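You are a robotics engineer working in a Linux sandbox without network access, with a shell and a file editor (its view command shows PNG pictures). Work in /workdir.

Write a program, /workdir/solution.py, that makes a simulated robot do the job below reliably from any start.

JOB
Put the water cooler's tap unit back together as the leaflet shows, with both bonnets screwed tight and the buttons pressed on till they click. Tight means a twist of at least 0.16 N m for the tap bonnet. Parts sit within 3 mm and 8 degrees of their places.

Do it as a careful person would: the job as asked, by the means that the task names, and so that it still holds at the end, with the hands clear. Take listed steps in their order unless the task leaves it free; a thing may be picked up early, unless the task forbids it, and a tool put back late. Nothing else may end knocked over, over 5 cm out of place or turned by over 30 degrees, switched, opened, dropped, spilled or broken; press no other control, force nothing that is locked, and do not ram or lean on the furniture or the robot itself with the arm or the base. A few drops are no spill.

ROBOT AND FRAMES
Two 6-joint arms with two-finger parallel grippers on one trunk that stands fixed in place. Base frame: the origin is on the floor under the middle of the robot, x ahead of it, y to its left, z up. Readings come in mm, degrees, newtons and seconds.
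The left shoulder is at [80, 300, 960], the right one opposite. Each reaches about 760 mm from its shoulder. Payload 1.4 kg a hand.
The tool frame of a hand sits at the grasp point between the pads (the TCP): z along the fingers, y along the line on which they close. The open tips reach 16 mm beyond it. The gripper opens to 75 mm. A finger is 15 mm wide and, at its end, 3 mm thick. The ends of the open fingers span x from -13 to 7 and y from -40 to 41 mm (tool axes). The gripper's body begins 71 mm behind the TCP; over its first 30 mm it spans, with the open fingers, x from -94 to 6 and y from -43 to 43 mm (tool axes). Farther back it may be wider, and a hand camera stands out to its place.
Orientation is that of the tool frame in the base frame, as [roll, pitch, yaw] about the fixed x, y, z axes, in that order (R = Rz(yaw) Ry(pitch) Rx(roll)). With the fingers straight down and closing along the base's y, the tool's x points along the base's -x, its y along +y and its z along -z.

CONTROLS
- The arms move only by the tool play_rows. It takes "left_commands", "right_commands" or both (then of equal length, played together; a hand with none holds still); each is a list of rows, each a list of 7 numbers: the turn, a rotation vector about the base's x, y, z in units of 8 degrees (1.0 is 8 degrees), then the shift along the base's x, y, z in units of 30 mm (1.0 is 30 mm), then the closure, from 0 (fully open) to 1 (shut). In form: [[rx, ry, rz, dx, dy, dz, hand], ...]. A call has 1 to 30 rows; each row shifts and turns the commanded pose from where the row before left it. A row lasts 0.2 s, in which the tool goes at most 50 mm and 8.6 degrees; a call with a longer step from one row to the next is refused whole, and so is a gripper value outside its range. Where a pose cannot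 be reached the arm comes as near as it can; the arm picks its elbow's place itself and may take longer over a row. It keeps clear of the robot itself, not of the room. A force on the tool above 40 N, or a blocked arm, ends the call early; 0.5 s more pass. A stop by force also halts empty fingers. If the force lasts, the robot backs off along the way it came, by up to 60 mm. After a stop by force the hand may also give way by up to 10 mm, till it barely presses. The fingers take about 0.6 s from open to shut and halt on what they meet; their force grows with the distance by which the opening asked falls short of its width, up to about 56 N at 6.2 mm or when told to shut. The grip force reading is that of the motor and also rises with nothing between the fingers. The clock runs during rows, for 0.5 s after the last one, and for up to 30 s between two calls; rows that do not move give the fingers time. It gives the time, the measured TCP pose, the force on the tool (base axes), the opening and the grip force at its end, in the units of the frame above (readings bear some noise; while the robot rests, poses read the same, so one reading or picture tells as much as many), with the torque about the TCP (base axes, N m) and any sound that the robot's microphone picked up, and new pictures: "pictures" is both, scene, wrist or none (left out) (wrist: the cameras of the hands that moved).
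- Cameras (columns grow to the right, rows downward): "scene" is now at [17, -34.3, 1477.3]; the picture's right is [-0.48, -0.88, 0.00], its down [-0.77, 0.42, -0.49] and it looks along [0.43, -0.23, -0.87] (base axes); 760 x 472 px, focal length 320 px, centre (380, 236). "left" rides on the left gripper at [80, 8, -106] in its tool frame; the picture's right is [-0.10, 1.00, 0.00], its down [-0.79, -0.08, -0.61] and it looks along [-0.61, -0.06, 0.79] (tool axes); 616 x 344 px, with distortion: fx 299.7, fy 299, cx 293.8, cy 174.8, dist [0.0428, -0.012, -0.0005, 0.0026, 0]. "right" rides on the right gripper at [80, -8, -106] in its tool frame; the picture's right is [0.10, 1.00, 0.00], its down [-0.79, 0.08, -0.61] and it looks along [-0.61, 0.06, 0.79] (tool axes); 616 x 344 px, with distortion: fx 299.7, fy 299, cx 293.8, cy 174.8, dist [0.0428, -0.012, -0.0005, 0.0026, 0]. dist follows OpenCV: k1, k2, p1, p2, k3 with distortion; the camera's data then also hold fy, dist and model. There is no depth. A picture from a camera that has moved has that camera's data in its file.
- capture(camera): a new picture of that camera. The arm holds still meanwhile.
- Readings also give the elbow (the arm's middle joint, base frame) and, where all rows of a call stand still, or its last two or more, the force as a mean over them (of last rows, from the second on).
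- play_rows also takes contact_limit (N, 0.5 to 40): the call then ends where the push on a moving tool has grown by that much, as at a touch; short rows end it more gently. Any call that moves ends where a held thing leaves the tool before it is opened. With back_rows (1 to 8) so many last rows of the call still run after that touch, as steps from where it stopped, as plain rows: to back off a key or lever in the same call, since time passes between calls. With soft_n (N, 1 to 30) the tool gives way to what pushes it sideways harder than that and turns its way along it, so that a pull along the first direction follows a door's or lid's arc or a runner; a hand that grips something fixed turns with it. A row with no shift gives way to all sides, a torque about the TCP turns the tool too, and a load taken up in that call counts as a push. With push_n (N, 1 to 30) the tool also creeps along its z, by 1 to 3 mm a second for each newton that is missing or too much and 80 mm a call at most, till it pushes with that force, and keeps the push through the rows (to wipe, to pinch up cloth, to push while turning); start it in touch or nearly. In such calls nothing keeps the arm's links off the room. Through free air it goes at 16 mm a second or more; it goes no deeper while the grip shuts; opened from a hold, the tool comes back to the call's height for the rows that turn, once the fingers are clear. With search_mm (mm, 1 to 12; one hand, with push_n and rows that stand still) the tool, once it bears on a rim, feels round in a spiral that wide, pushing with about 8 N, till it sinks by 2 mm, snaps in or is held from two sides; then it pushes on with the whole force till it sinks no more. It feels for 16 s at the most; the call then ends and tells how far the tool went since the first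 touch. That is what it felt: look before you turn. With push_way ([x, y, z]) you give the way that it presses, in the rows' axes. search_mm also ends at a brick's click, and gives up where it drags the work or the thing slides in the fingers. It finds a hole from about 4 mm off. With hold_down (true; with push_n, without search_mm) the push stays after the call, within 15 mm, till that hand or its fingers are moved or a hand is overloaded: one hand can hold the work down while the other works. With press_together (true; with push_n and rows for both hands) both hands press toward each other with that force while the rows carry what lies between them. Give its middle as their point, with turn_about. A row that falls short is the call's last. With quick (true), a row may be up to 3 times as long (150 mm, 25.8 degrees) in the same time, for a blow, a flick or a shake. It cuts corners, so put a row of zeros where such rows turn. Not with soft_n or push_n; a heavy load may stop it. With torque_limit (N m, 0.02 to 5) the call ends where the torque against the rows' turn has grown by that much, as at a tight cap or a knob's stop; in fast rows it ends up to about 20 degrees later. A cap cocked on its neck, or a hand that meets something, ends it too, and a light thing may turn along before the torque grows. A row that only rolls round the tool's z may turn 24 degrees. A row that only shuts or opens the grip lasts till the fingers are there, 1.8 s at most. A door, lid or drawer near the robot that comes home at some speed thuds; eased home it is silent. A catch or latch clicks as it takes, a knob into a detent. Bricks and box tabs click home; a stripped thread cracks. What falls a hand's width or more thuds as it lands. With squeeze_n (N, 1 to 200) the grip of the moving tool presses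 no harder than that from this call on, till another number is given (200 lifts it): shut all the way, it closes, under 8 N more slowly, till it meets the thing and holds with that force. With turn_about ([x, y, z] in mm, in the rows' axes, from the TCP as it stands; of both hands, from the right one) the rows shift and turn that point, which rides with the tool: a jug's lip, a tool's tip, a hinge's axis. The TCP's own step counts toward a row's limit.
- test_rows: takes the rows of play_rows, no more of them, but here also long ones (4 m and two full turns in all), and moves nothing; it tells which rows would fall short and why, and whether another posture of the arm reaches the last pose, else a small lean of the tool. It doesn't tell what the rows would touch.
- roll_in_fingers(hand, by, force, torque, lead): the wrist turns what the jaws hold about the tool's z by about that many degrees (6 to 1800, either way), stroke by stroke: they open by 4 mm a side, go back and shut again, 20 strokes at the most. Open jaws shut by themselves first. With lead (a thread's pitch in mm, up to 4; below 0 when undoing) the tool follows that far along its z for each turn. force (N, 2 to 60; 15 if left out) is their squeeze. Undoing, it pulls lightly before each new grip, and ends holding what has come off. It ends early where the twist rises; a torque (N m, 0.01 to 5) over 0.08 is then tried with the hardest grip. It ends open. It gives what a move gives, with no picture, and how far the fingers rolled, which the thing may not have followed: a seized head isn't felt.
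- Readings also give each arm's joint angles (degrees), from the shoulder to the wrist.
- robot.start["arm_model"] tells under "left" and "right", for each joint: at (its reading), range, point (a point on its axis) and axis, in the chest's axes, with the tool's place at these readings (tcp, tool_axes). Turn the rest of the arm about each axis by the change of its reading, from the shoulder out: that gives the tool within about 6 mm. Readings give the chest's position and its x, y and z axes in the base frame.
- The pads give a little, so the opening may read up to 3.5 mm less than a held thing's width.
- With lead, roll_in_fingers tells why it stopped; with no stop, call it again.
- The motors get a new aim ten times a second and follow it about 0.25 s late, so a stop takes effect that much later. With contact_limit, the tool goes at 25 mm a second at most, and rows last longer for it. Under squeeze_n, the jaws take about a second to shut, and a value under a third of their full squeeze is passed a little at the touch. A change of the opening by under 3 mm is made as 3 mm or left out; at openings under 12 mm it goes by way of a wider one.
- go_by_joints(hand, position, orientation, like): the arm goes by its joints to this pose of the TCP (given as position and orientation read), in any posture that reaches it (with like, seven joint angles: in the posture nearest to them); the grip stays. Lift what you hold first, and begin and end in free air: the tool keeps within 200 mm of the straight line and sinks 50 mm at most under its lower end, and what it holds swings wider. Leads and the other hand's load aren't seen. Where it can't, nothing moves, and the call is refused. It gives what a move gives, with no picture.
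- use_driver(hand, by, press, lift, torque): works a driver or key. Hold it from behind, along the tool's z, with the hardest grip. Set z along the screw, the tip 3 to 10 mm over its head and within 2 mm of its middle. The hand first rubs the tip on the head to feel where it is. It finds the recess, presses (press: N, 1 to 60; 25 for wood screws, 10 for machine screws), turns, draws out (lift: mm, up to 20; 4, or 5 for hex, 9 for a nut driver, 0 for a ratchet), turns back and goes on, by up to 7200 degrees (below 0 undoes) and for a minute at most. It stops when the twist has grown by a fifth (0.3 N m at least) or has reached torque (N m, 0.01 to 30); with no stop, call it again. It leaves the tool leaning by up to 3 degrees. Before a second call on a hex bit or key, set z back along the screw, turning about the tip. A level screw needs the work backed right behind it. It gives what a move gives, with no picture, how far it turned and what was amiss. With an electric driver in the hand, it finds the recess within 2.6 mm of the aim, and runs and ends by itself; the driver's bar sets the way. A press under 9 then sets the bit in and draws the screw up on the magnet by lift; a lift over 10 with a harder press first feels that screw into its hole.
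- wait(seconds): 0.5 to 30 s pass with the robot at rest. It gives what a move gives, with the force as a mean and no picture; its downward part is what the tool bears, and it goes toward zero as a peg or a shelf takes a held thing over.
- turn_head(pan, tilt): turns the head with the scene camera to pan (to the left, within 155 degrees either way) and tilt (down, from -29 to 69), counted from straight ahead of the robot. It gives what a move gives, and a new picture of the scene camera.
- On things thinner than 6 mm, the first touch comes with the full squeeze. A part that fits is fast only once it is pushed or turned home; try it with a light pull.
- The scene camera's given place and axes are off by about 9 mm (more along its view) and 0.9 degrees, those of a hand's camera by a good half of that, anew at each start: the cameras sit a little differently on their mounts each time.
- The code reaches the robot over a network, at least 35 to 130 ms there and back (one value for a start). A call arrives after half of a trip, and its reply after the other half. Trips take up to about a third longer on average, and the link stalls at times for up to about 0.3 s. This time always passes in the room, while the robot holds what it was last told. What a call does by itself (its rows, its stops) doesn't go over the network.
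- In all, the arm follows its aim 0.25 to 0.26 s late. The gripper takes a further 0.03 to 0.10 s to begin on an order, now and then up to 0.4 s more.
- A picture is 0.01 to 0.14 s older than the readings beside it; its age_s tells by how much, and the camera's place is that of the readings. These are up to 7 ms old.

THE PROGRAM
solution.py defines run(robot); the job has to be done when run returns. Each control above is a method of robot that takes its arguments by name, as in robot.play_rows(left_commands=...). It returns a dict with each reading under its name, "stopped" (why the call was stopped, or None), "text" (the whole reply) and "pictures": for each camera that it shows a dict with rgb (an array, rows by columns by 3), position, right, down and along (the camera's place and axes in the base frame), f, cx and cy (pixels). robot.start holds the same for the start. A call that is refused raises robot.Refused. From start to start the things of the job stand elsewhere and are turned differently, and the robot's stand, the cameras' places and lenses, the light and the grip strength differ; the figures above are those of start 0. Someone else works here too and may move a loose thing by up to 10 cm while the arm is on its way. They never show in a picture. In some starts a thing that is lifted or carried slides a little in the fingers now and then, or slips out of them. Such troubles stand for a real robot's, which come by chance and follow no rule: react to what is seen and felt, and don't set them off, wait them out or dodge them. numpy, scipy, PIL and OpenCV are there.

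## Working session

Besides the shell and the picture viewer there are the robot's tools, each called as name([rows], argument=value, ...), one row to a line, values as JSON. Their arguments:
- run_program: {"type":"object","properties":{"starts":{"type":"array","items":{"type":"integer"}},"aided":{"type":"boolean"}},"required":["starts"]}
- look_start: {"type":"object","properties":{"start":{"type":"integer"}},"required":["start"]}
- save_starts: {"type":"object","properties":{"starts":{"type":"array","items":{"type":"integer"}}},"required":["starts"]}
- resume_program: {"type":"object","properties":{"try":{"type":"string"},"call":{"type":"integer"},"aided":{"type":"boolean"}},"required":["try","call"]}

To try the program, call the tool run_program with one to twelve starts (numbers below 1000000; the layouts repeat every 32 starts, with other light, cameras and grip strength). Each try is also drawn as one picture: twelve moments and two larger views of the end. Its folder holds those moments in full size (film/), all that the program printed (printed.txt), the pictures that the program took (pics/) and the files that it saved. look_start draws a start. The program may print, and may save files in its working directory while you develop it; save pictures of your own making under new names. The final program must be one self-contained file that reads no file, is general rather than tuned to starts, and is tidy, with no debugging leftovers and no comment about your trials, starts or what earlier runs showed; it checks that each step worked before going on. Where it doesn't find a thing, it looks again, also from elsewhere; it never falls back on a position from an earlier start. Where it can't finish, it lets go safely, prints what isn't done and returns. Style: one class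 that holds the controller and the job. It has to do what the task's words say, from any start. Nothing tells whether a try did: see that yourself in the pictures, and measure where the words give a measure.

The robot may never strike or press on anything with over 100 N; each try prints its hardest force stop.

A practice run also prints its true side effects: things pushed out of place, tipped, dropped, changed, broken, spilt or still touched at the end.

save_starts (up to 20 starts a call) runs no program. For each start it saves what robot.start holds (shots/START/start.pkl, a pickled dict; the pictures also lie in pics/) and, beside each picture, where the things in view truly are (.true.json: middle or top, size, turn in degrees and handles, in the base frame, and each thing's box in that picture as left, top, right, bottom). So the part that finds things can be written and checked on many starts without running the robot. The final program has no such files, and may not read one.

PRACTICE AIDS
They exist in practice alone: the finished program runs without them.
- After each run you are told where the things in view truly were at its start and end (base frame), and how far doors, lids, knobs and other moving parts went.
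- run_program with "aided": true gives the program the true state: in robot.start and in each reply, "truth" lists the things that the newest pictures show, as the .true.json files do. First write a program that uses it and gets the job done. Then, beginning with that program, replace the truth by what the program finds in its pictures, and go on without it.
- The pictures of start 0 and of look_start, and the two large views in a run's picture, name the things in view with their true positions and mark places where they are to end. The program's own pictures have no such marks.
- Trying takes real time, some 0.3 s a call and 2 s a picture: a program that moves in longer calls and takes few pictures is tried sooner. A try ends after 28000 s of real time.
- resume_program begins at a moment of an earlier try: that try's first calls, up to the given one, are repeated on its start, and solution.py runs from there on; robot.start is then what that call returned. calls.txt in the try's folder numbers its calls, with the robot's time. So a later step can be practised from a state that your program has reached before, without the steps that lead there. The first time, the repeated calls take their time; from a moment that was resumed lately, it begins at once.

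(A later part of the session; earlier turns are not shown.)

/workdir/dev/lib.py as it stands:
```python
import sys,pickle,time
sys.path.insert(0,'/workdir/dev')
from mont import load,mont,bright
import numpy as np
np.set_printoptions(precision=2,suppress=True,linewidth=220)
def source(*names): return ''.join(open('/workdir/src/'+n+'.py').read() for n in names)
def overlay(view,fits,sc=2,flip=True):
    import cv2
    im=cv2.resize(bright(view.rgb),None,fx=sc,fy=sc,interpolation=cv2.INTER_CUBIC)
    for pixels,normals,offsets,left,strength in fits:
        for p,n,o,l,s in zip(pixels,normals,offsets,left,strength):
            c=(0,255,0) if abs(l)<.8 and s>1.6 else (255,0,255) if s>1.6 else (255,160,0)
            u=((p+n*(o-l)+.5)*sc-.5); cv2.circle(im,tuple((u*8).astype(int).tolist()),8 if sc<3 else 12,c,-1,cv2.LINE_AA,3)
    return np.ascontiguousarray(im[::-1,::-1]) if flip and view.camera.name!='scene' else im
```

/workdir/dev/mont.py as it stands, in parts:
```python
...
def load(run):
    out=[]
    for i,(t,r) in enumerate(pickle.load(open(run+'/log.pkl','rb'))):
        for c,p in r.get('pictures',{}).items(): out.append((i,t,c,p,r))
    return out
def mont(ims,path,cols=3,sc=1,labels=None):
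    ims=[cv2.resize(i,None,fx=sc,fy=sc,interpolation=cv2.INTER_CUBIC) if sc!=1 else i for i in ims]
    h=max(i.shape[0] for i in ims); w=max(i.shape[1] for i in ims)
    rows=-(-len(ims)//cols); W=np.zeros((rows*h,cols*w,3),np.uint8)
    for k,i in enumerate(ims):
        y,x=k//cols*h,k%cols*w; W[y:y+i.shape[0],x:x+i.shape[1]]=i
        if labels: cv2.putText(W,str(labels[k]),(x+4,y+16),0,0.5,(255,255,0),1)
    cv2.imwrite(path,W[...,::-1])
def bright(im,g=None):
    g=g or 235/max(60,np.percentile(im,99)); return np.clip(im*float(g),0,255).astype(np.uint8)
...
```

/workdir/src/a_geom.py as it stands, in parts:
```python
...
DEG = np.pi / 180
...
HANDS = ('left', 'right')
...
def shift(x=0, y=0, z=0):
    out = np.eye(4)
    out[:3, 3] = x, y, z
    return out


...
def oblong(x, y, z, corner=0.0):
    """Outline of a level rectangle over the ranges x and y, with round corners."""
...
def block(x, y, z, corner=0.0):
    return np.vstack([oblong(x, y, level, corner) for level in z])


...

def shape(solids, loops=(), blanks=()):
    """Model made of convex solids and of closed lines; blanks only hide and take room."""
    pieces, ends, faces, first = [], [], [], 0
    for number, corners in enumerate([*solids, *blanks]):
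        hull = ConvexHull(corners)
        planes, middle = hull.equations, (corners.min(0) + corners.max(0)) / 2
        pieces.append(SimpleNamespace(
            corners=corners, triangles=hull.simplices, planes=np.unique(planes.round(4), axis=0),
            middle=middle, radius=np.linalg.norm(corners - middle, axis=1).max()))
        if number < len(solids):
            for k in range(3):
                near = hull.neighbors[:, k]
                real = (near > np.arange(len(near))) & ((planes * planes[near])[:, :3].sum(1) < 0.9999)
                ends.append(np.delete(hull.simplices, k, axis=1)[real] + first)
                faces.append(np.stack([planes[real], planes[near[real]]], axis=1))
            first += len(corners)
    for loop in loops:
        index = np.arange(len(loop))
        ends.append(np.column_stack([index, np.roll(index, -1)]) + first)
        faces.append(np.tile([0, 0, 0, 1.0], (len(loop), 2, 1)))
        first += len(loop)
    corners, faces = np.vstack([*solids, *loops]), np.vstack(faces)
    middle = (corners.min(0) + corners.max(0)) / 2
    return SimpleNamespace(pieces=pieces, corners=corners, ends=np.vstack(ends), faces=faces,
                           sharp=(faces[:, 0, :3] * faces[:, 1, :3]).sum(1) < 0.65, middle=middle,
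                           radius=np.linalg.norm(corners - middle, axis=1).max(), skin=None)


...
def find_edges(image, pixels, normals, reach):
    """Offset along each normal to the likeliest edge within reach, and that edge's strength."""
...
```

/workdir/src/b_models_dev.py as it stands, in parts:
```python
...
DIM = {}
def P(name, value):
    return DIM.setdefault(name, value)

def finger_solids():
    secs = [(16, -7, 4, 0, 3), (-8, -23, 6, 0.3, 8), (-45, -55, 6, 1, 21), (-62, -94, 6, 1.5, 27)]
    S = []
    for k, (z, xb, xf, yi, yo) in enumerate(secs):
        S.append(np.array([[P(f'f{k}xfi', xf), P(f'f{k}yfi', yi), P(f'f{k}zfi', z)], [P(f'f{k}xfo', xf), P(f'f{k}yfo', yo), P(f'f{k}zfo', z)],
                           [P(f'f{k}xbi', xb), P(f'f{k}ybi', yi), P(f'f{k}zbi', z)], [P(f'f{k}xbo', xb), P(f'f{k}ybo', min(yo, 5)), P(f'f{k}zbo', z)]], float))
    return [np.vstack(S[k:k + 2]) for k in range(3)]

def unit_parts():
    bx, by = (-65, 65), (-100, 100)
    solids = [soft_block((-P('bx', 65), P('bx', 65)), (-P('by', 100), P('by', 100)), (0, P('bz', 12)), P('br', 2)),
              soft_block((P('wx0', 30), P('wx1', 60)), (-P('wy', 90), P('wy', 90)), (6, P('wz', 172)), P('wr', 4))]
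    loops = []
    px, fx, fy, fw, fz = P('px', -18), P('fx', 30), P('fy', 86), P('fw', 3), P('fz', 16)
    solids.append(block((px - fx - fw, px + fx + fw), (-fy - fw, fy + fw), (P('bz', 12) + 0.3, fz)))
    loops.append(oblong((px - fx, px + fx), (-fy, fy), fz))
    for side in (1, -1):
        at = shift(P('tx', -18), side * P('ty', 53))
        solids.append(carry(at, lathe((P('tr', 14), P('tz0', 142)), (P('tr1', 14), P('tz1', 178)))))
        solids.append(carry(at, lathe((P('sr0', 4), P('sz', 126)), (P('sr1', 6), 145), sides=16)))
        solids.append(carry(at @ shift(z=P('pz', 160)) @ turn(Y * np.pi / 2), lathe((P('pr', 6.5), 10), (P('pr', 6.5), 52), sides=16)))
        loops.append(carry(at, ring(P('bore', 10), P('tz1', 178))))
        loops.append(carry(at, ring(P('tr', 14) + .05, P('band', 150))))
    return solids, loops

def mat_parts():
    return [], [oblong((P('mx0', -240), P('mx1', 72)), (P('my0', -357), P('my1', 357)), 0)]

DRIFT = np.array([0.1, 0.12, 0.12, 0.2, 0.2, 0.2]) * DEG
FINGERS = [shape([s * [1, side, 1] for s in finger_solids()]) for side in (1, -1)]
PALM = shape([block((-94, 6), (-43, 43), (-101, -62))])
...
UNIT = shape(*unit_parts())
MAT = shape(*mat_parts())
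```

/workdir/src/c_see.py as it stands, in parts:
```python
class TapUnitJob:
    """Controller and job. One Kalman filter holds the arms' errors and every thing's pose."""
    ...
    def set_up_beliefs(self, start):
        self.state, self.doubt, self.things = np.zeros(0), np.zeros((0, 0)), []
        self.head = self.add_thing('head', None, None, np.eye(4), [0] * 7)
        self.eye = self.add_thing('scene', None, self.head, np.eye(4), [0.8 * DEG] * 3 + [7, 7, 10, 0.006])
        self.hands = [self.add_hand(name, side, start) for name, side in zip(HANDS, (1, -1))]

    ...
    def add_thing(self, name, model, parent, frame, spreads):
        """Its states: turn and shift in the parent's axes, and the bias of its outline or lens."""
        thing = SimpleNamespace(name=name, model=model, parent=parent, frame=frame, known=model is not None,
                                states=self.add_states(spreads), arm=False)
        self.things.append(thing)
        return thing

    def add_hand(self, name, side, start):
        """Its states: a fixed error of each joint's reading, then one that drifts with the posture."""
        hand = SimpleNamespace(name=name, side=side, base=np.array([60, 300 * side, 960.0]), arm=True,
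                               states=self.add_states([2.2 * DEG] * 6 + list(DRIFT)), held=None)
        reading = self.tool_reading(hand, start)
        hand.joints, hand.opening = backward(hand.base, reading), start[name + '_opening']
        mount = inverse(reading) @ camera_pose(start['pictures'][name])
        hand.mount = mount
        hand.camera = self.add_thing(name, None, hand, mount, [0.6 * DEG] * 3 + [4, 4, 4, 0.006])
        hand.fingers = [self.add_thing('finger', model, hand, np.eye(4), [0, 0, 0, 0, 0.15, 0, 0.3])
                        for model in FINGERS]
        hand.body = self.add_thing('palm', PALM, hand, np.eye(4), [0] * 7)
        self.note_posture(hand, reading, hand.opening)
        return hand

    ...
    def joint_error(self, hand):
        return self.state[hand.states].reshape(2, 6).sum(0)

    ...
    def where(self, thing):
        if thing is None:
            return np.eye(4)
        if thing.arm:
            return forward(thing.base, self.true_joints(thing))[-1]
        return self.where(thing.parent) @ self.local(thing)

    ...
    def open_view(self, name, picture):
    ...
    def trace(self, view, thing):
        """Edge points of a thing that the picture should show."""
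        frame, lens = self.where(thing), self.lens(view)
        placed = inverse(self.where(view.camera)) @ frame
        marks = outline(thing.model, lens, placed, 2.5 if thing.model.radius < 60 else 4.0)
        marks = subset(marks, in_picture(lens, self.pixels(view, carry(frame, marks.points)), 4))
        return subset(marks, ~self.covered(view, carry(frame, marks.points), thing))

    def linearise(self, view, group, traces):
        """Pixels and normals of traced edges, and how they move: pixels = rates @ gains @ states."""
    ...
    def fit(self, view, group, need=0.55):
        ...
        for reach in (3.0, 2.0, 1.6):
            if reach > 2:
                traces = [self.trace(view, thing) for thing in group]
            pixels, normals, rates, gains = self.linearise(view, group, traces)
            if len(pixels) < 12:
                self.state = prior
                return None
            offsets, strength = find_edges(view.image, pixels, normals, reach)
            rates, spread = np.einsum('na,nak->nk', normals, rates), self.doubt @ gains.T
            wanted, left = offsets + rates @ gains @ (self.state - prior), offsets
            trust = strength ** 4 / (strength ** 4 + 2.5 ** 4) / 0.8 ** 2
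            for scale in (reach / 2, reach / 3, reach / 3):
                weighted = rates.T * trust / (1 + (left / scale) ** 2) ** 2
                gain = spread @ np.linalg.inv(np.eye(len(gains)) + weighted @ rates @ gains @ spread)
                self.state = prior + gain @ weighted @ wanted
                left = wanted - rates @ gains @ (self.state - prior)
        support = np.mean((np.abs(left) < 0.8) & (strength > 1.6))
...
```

View /tmp/a.png

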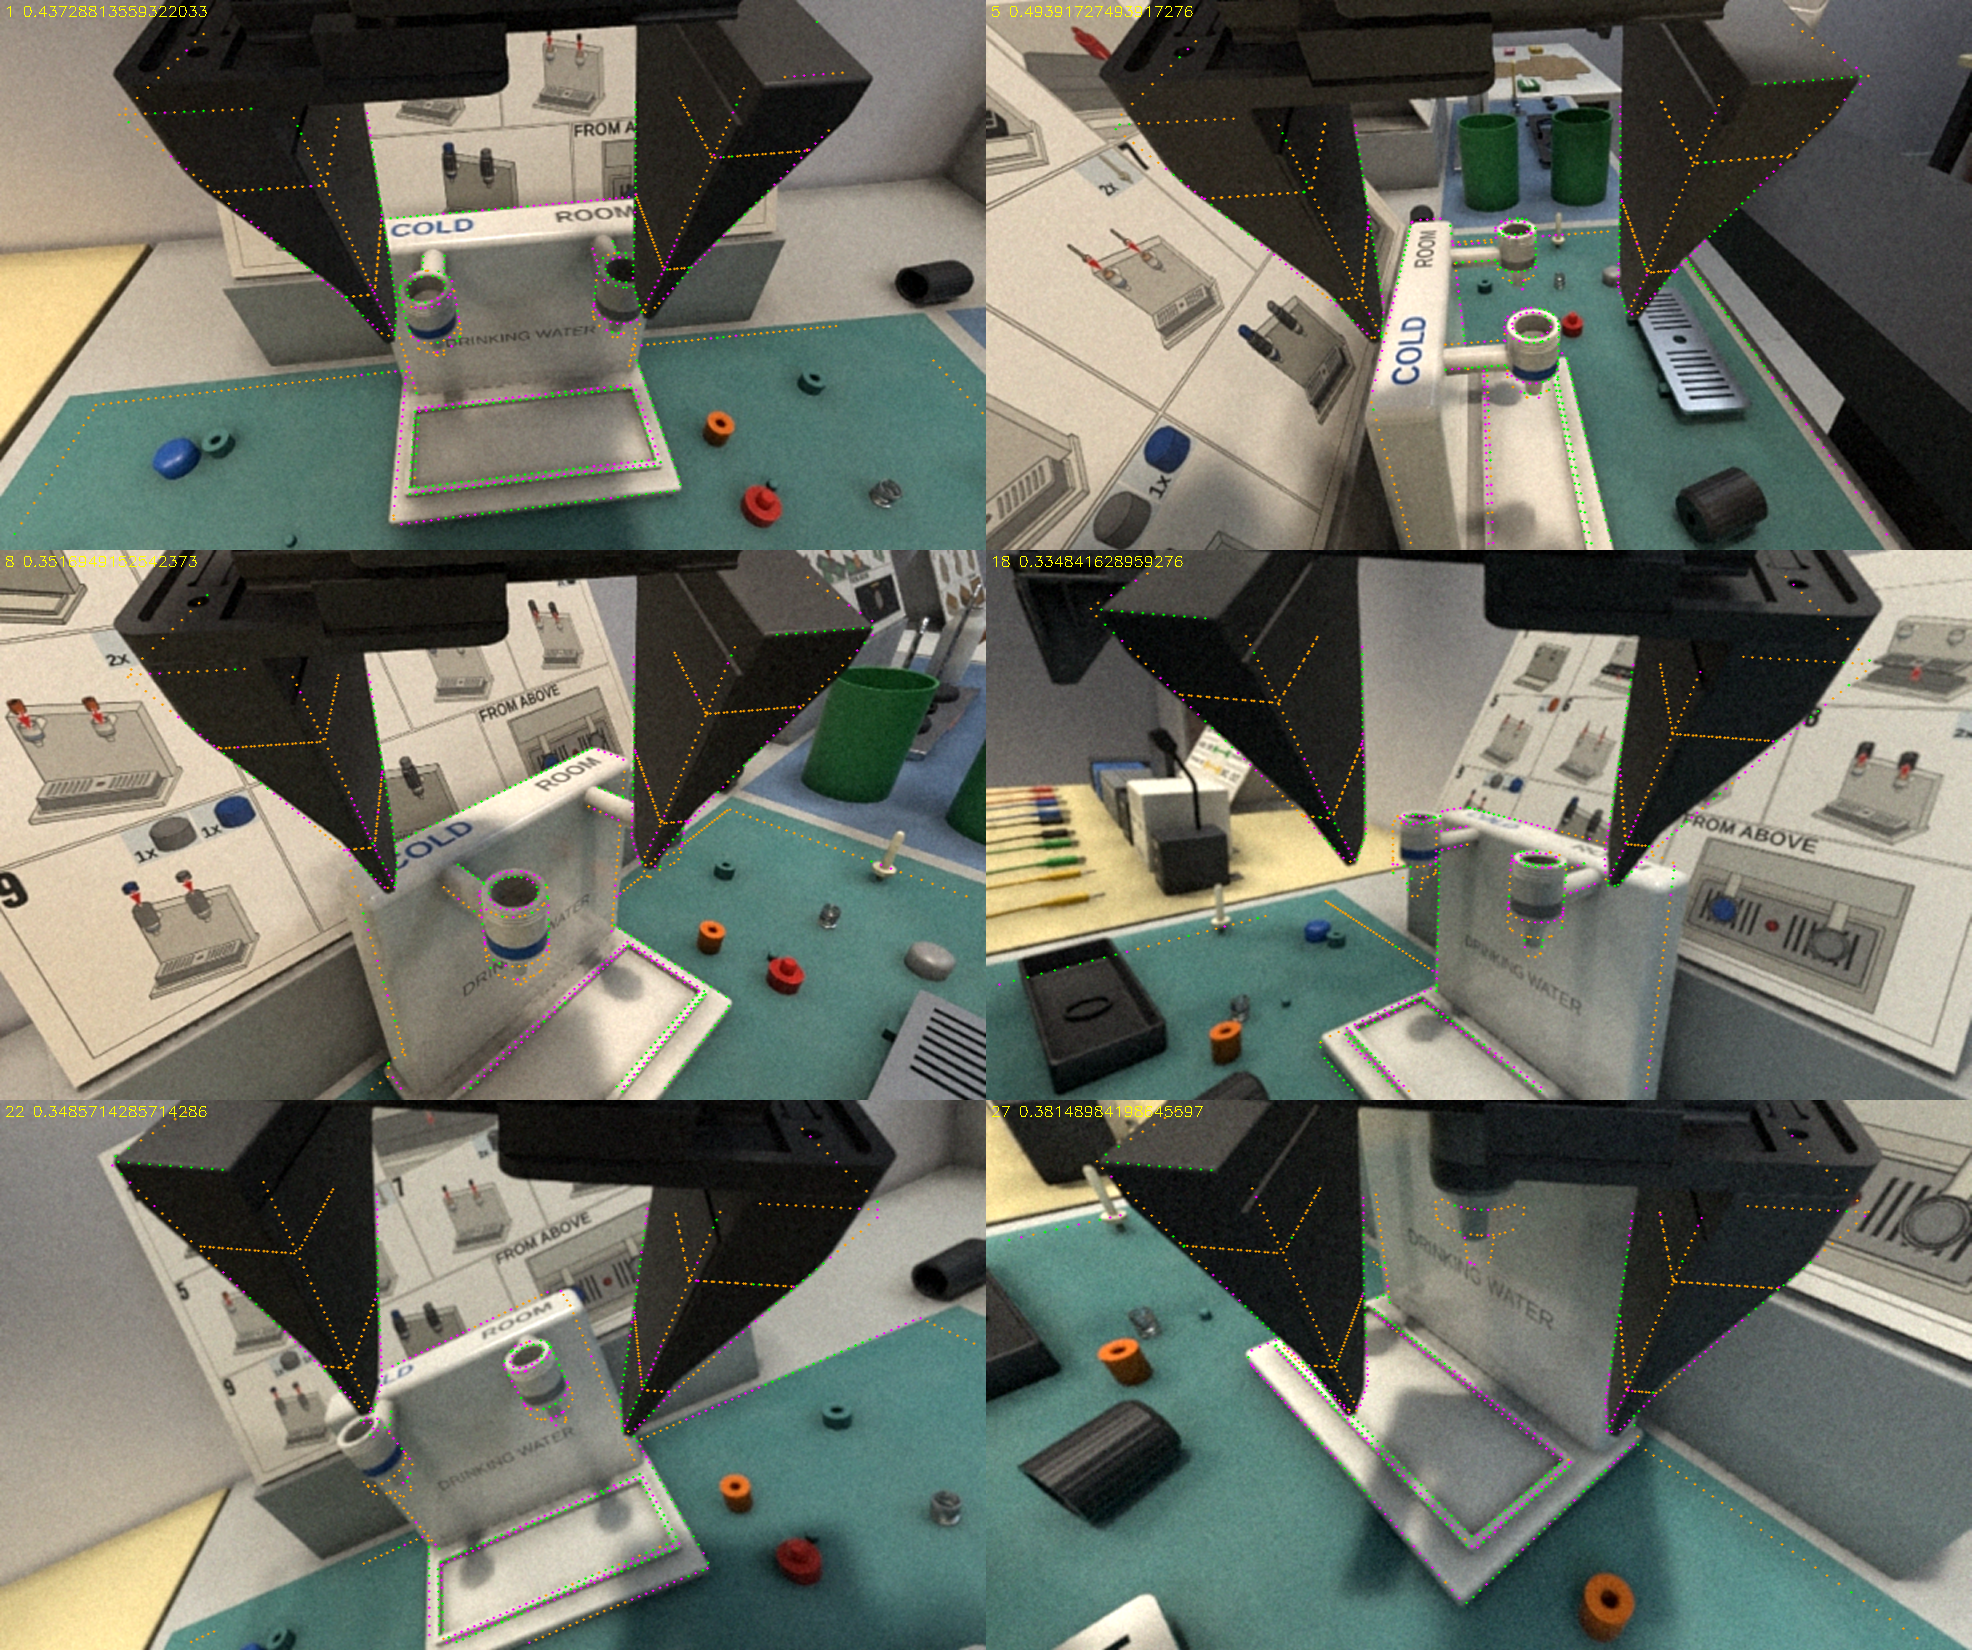

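```bash
cd /workdir && python3 - <<'E'
s=open('src/a_geom.py').read()
s=s.replace('''def shape(solids, loops=(), blanks=()):
    """Model made of convex solids and of closed lines; blanks only hide and take room."""''','''def closed(line):
    return np.vstack([line, line[:1]])


def shape(solids, lines=(), blanks=()):
    """Model made of convex solids and of marked lines; blanks only hide and take room."""''')
s=s.replace('''    for loop in loops:
        index = np.arange(len(loop))
        ends.append(np.column_stack([index, np.roll(index, -1)]) + first)
        faces.append(np.tile([0, 0, 0, 1.0], (len(loop), 2, 1)))
        first += len(loop)
    corners, faces = np.vstack([*solids, *loops]), np.vstack(faces)''','''    for line in lines:
        ends.append(np.arange(len(line) - 1)[:, None] + [first, first + 1])
        faces.append(np.tile([0, 0, 0, 1.0], (len(line) - 1, 2, 1)))
        first += len(line)
    corners, faces = np.vstack([*solids, *lines, *blanks]), np.vstack(faces)''')
open('src/a_geom.py','w').write(s)
s=open('src/b_models_dev.py').read()
a=s.index('def finger_solids'); b=s.index('def unit_parts')
s=s[:a]+'''def finger_parts(side):
    outer = np.array([[P(f'fox{k}', x), P(f'foy{k}', y), z] for k, (x, y, z) in enumerate([(4, 3, 16), (5, 4.5, 10), (6, 8, -5), (6, 13, -20), (6, 19, -35), (6, 24, -46)])])
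    inner = np.array([[P(f'fix{k}', x), P(f'fiy{k}', y), z] for k, (x, y, z) in enumerate([(-7, 0, 16), (-11, 0, 10), (-21, 0.3, -5), (-32, 0.6, -20), (-45, 1, -35), (-56, 1, -46)])])
    outer[0, 2] = P('foz', 16); inner[0, 2] = P('fiz', 16)
    rest = [outer * [1, 0, 1] + inner * [0, 1, 0], inner + [0, 2, 0]]
    secs = np.stack([outer, inner, *rest], 1)
    blanks = [np.vstack(secs[k:k + 2]) for k in range(5)] + [np.vstack([secs[5], block((-94, 6), (1, 29), (-70, -60))])]
    lines = [np.vstack([outer[::-1], inner])]
    return [], [l * [1, side, 1] for l in lines], [b * [1, side, 1] for b in blanks]

'''+s[b:]
s=s.replace("FINGERS = [shape([s * [1, side, 1] for s in finger_solids()]) for side in (1, -1)]","FINGERS = [shape(*finger_parts(side)) for side in (1, -1)]")
s=s.replace("    return solids, loops","    return solids, [closed(l) for l in loops]").replace("[oblong((P('mx0'","[closed(oblong((P('mx0'").replace("P('my1', 357)), 0)]","P('my1', 357)), 0))]")
s=s.replace("'mx1', 72","'mx1', 80").replace("-357","-372").replace("357","372").replace("'tz0', 142","'tz0', 148").replace("'band', 150","'band', 155").replace("'sz', 126","'sz', 131").replace("145), sides","150), sides").replace("'pz', 160","'pz', 163")
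open('src/b_models_dev.py','w').write(s)
E
cat > dev/bundle.py <<'E'
"""batch refinement of model dims. exec after the sources."""
def bundle(j,views,builders,iters=(5,4,3,3,2,2,1.6,1.6),fixed=(),sig=3.0,verbose=True):
    # views: list of dict(view, hand, joints, opening, drift, things); builders: {thing: fn}
    N=len(j.state); P0=j.P0
    for reach in iters:
        base={}
        for t,fn in builders.items(): t.model=shape(*fn()); base[t]=t.model.corners
        names=[n for n in DIM if n not in fixed]; D={}
        for n in names:
            DIM[n]+=0.01
            for t,fn in builders.items():
                d=(np.vstack([c for grp in fn() for c in grp])-base[t])/0.01
                if np.abs(d).max()>1e-6: D.setdefault(t,[]).append((names.index(n),d))
            DIM[n]-=0.01
        M=N+len(names)+6*len(views); H=np.zeros((M,M)); g=np.zeros(M); stats=[]
        for k,w in enumerate(views):
            v=w['view']; h=w['hand']
            w['restore']()
            if h: j.state[h.states[6:]]=w['drift']
            tr=[j.trace(v,t) for t in w['things']]
            if sum(len(m.points) for m in tr)<5: continue
            px,nr,ra,ga=j.linearise(v,w['things'],tr)
            off,stg=find_edges(v.image,px,nr,reach)
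            A=np.zeros((len(px),M)); r=np.einsum('na,nak->nk',nr,ra); A[:,:N]=r@ga
            o=0
            for ti,(t,m) in enumerate(zip(w['things'],tr)):
                sl=slice(o,o+len(m.points)); o+=len(m.points); e=t.model.ends[m.edge]; Rw=j.where(t)[:3,:3]
                for i,d in D.get(t,[]):
                    dv=(d[e[:,0]]*(1-m.share[:,None])+d[e[:,1]]*m.share[:,None])@Rw.T
                    A[sl,N+i]=(r[sl,8*ti+3:8*ti+6]*dv).sum(1)
            if h:
                c=N+len(names)+6*k; A[:,c:c+6]=A[:,h.states[6:]]; A[:,h.states[6:]]=0
            wt=stg**4/(stg**4+2.5**4)/.8**2/(1+(off/(reach/2.2))**2)**2
            u=np.flatnonzero(np.abs(A).sum(0)); Au=A[:,u]
            H[np.ix_(u,u)]+=(Au.T*wt)@Au; g[u]+=(Au.T*wt)@off
            w['fit']=(px,nr,off,off,stg); stats.append((np.mean((np.abs(off)<.8)&(stg>1.6)),np.median(np.abs(off[stg>2.5])) if (stg>2.5).any() else np.nan))
        x=np.r_[j.state,[DIM[n]-DIM0.setdefault(n,DIM[n]) for n in names],np.concatenate([w['drift'] for w in views])]
        s=np.r_[P0,np.full(len(names),sig),np.tile(DRIFT,len(views))]
        for h in j.hands: s[h.states[6:]]=0
        f=s>0; Hf=H[np.ix_(f,f)]+np.diag(1/s[f]**2); dx=np.zeros(M); dx[f]=np.linalg.solve(Hf,g[f]-x[f]/s[f]**2)
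        sd=np.zeros(M); sd[f]=np.sqrt(np.diag(np.linalg.inv(Hf)))
        j.state+=dx[:N]
        for i,n in enumerate(names): DIM[n]+=dx[N+i]
        for k,w in enumerate(views): w['drift']=w['drift']+dx[N+len(names)+6*k:][:6]
        if verbose: print('reach',reach,np.nanmean(stats,0))
    print(' '.join(f'{n}={DIM[n]:.2f}({sd[N+i]:.2f})' for i,n in enumerate(names) if sd[N+i]<sig*.95))
    return sd
DIM0={}
class Th(SimpleNamespace):
    __hash__=object.__hash__
    __eq__=object.__eq__
SimpleNamespace=Th
E
cat > /tmp/t.py <<'E'
import sys; sys.path.insert(0,'/workdir/dev')
from lib import *
exec(source('a_geom','b_models_dev','c_see')); exec(open('/workdir/dev/bundle.py').read())
st=pickle.load(open('/workdir/shots/13/start.pkl','rb'))
j=TapUnitJob(); j.set_up_beliefs(st)
U=j.add_thing('unit',UNIT,None,shift(410,30,740),[0,0,0.001*DEG,0.03,0.03,0,0.25])
M=j.add_thing('mat',MAT,None,shift(410,30,740),[0,0,0,0,0,0,0.0])
j.P0=np.sqrt(np.diag(j.doubt))
L=load('/workdir/runs/005_start13'); views=[]
for k,(i,t,c,p,r) in enumerate(L):
    h=None
    if c!='scene': h=j.hands[HANDS.index(c)]; h.opening=r[c+'_opening']
    v=j.open_view(c,p); s=j.fit(v,[U,M],need=0.2); v.maps={}
    def restore(J=[(a,a.joints.copy(),a.opening) for a in j.hands]):
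        for a,q,o in J: a.joints=q; a.opening=o; a.fingers[0].frame=shift(y=o/2); a.fingers[1].frame=shift(y=-o/2)
    views.append(dict(view=v,hand=h,restore=restore,things=[U,M],drift=j.joint_error(h) if h else np.zeros(6)))
for w in views:
    if w['hand']: w['drift']=w['drift']-j.state[w['hand'].states[:6]]
bundle(j,views,{U:unit_parts,M:mat_parts},iters=(6,5,4,3,3,2,2,2,1.6,1.6),fixed=['bx','by','tz1'])
for h in j.hands: print(j.state[h.states[:6]]/DEG,j.state[h.camera.states]*[57,57,57,1,1,1,100],np.std([w['drift'] for w in views if w['hand'] is h],0)/DEG)
print(j.state[U.states])
mont([overlay(views[k]['view'],[views[k]['fit']],2) for k in (1,5,9,17,22,27)],'/tmp/a.png',2,0.8)
pickle.dump(DIM,open('/tmp/dim.pkl','wb'))
E
python3 /tmp/t.py
```

```text
reach 6 [0.31 1.27]
reach 5 [0.45 0.86]
reach 4 [0.54 0.66]
reach 3 [0.61 0.54]
reach 3 [0.67 0.47]
reach 2 [0.74 0.35]
reach 2 [0.76 0.28]
reach 2 [0.77 0.26]
reach 1.6 [0.79 0.24]
reach 1.6 [0.82 0.22]
bz=15.44(0.15) br=7.02(0.22) wx0=28.98(0.15) wx1=63.09(0.18) wy=94.98(0.11) wz=168.49(0.12) wr=5.82(0.34) px=-18.16(0.07) fx=31.88(0.04) fy=86.58(0.08) fw=0.00(0.04) fz=17.27(0.10) tx=-16.67(0.10) ty=52.06(0.06) tr=13.07(0.05) tz0=152.09(0.08) tr1=13.37(0.05) sr0=3.84(0.12) sz=131.79(0.18) sr1=7.61(0.22) pz=159.88(0.07) pr=5.00(0.05) bore=9.19(0.05) band=152.22(0.08) mx0=-239.77(0.17) mx1=75.06(0.13) my0=-380.61(0.38) my1=380.08(0.33)
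[ 0.05  0.14  0.04  0.67 -0.18  0.36] [-0.4  -0.11  0.02 -0.94  0.1  -1.68 -0.11] [0.08 0.07 0.07 0.05 0.08 0.11]
[ 0.03  0.02  0.3   0.01 -0.    0.84] [ 0.53 -0.05  0.23 -1.74 -3.43 -0.06 -0.12] [0.13 0.06 0.06 0.07 0.08 0.15]
[ 0.    0.   -0.   -0.   -0.    0.   -1.82]
```

View /tmp/a.png

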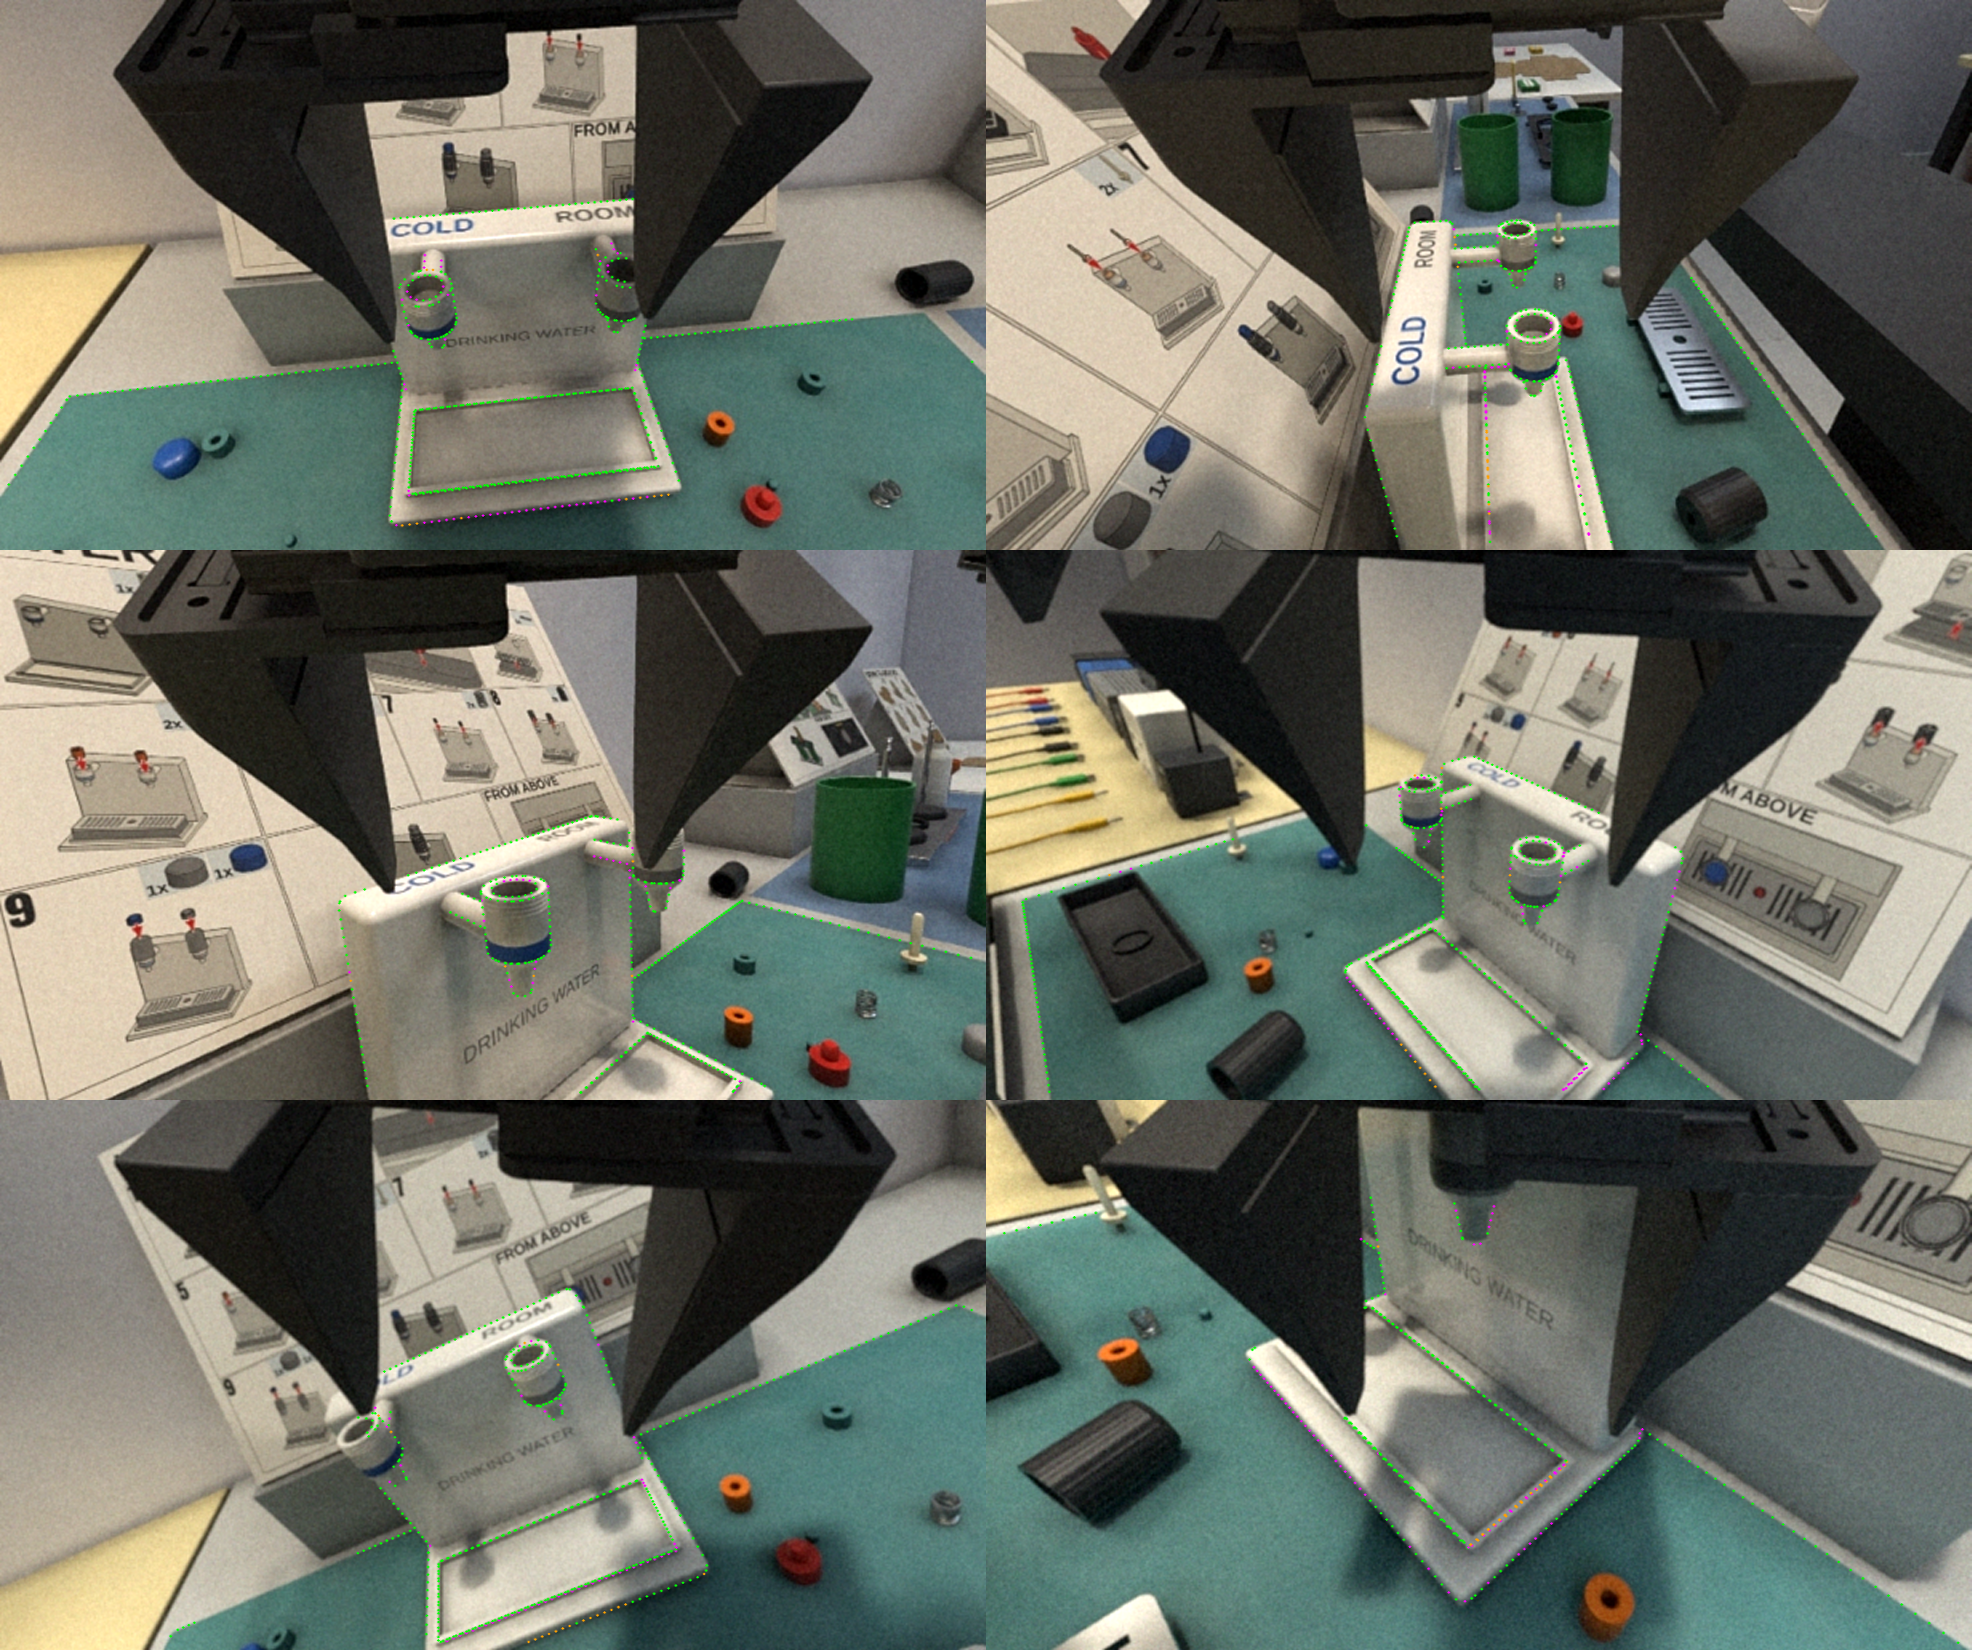

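```bash
cd /workdir && cat > /tmp/t.py <<'E'
import sys; sys.path.insert(0,'/workdir/dev')
from lib import *
exec(source('a_geom','b_models_dev','c_see')); exec(open('/workdir/dev/bundle.py').read())
DIM.update(bz=12,br=2.5,wx0=30,wx1=62,wy=94,wz=168,wr=5,px=-17,fx=30,fy=86,fw=3.5,fz=17,tx=-17,ty=52,tr=13,tr1=13,tz0=152,band=159,pz=161,pr=5.5,bore=9.3,mx1=75,my0=-380,my1=380,sz=133,sr0=3.2)
UNIT=shape(*unit_parts()); MAT=shape(*mat_parts())
st=pickle.load(open('/workdir/shots/13/start.pkl','rb'))
j=TapUnitJob(); j.set_up_beliefs(st)
U=j.add_thing('unit',UNIT,None,shift(410,30,740),[0,0,0.001*DEG,0.03,0.03,0,0.0])
M=j.add_thing('mat',MAT,None,shift(410,30,740),[0,0,0,0,0,0,0.0])
j.P0=np.sqrt(np.diag(j.doubt))
L=load('/workdir/runs/005_start13'); views=[]
for k,(i,t,c,p,r) in enumerate(L):
    h=None
    if c!='scene': h=j.hands[HANDS.index(c)]; h.opening=r[c+'_opening']
    v=j.open_view(c,p); s=j.fit(v,[U,M],need=0.2); v.maps={}
    def restore(J=[(a,a.joints.copy(),a.opening) for a in j.hands]):
        for a,q,o in J: a.joints=q; a.opening=o; a.fingers[0].frame=shift(y=o/2); a.fingers[1].frame=shift(y=-o/2)
    views.append(dict(view=v,hand=h,restore=restore,things=[U,M],drift=j.joint_error(h) if h else np.zeros(6)))
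for w in views:
    if w['hand']: w['drift']=w['drift']-j.state[w['hand'].states[:6]]
bundle(j,views,{U:unit_parts,M:mat_parts},iters=(3,2,2,2,2,1.6,1.6,1.6,1.6),fixed=['mx0','mx1','my0','my1'])
for h in j.hands: print(j.state[h.states[:6]]/DEG,j.state[h.camera.states]*[57,57,57,1,1,1,100],np.std([w['drift'] for w in views if w['hand'] is h],0)/DEG)
print(j.state[U.states])
S=4
def crop(k,x,y,w,h): return overlay(views[k]['view'],[views[k]['fit']],S)[y*S:(y+h)*S,x*S:(x+w)*S]
mont([crop(9,200,150,220,150),crop(10,200,150,220,150),crop(22,180,194,220,150),crop(27,160,140,220,150),crop(15,150,120,220,150),crop(6,220,150,220,150)],'/tmp/a.png',2,1)
pickle.dump(DIM,open('/tmp/dim.pkl','wb'))
E
python3 /tmp/t.py
```

```text
reach 3 [0.55 0.69]
reach 2 [0.66 0.47]
reach 2 [0.71 0.38]
reach 2 [0.75 0.31]
reach 2 [0.76 0.27]
reach 1.6 [0.77 0.26]
reach 1.6 [0.78 0.25]
reach 1.6 [0.77 0.25]
reach 1.6 [0.77 0.24]
bx=64.47(0.11) by=99.43(0.09) bz=11.59(0.15) br=1.03(0.25) wx0=29.62(0.16) wx1=63.54(0.20) wy=95.23(0.11) wz=168.12(0.14) wr=6.16(0.32) px=-16.61(0.10) fx=29.74(0.04) fy=85.83(0.07) fw=4.07(0.03) fz=17.94(0.12) tx=-16.49(0.16) ty=52.08(0.05) tr=13.05(0.06) tz0=151.86(0.13) tr1=13.29(0.04) tz1=177.66(0.11) sr0=4.07(0.11) sz=131.81(0.17) sr1=6.20(0.26) pz=159.65(0.12) pr=4.89(0.05) bore=9.21(0.05) band=158.90(0.13)
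[ 0.13  0.27  0.07  0.55 -0.25  0.39] [-0.31 -0.15  0.03 -1.03 -0.01 -2.1  -0.21] [0.1  0.06 0.08 0.06 0.09 0.11]
[-0.01  0.09  0.35  0.04  0.12  0.84] [ 0.47 -0.23  0.25 -2.38 -3.66  0.51 -0.22] [0.12 0.12 0.09 0.13 0.2  0.17]
[ 0.  0. -0.  0.  0.  0.  0.]
```

View /tmp/a.png

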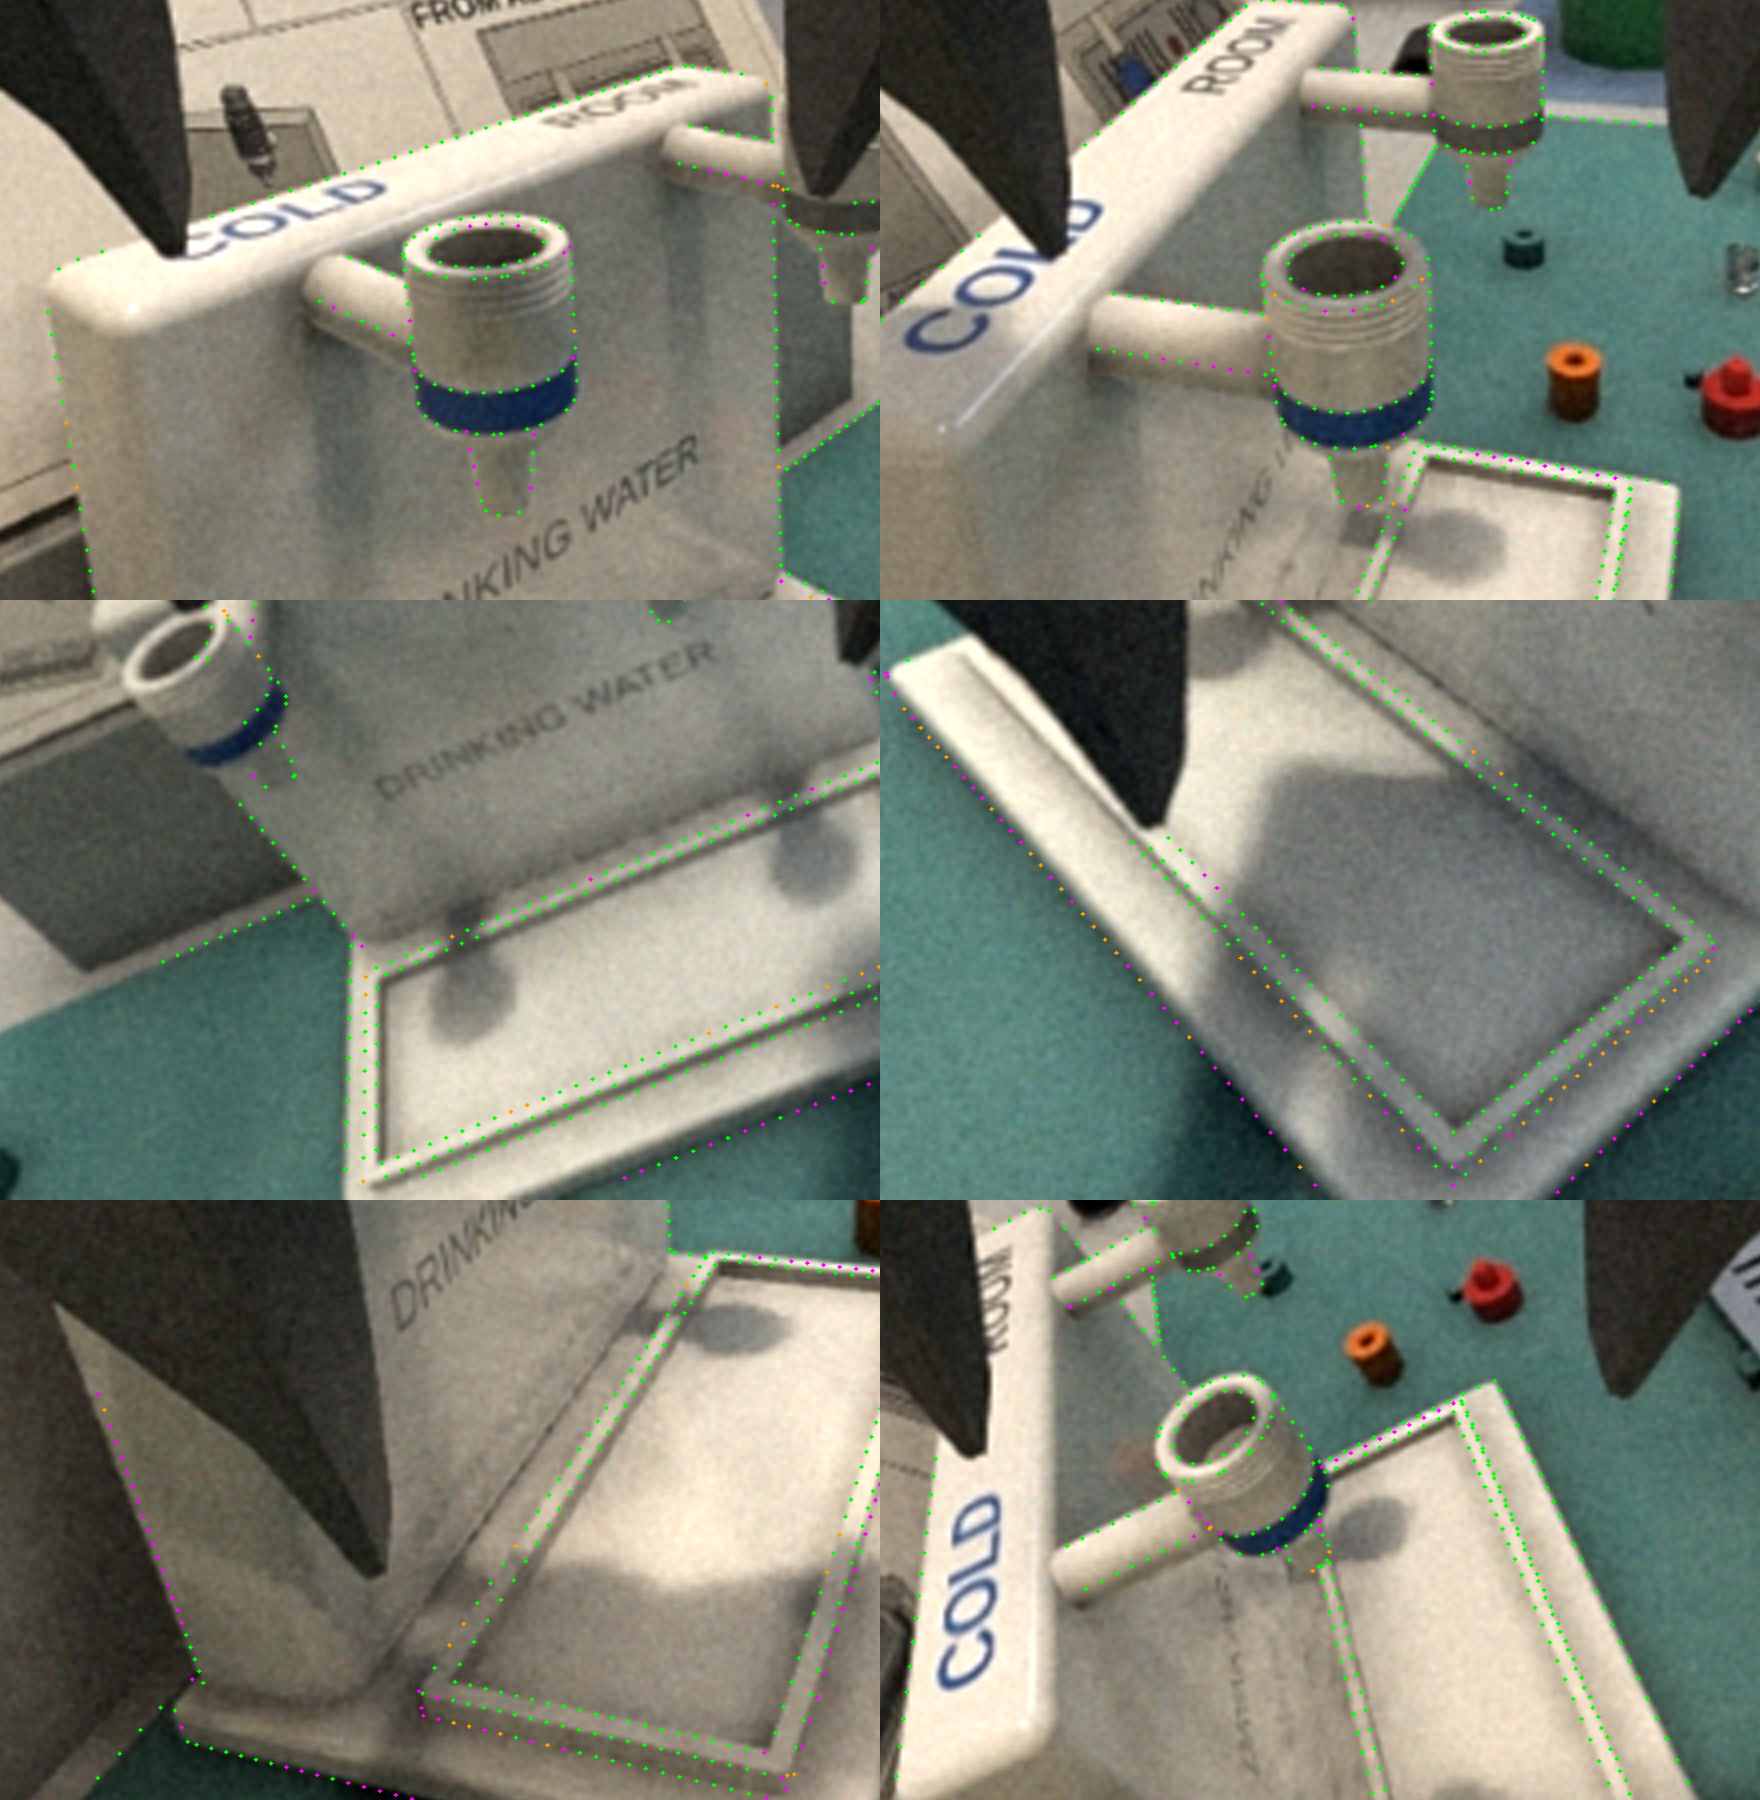

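```bash
cd /workdir && cat > /tmp/t.py <<'E'
import sys; sys.path.insert(0,'dev')
from mont import *
L=load('runs/006_start13')
ims=[];lab=[]
for k,(i,t,c,p,r) in enumerate(L):
    if k in(0,1,3,4,5,8,9,10): continue
    im=bright(p['rgb'][::-1,::-1])
    big=t in('pan','grille')
    ims.append(cv2.resize(im[134:344,200:445],(280,240),interpolation=cv2.INTER_AREA) if big else cv2.resize(im[195:295,265:382],(280,240),interpolation=cv2.INTER_CUBIC)); lab.append(f'{k} {t}')
mont(ims,'/tmp/a.png',7,1,lab)
E
python3 /tmp/t.py
```

```text
(no output)
```

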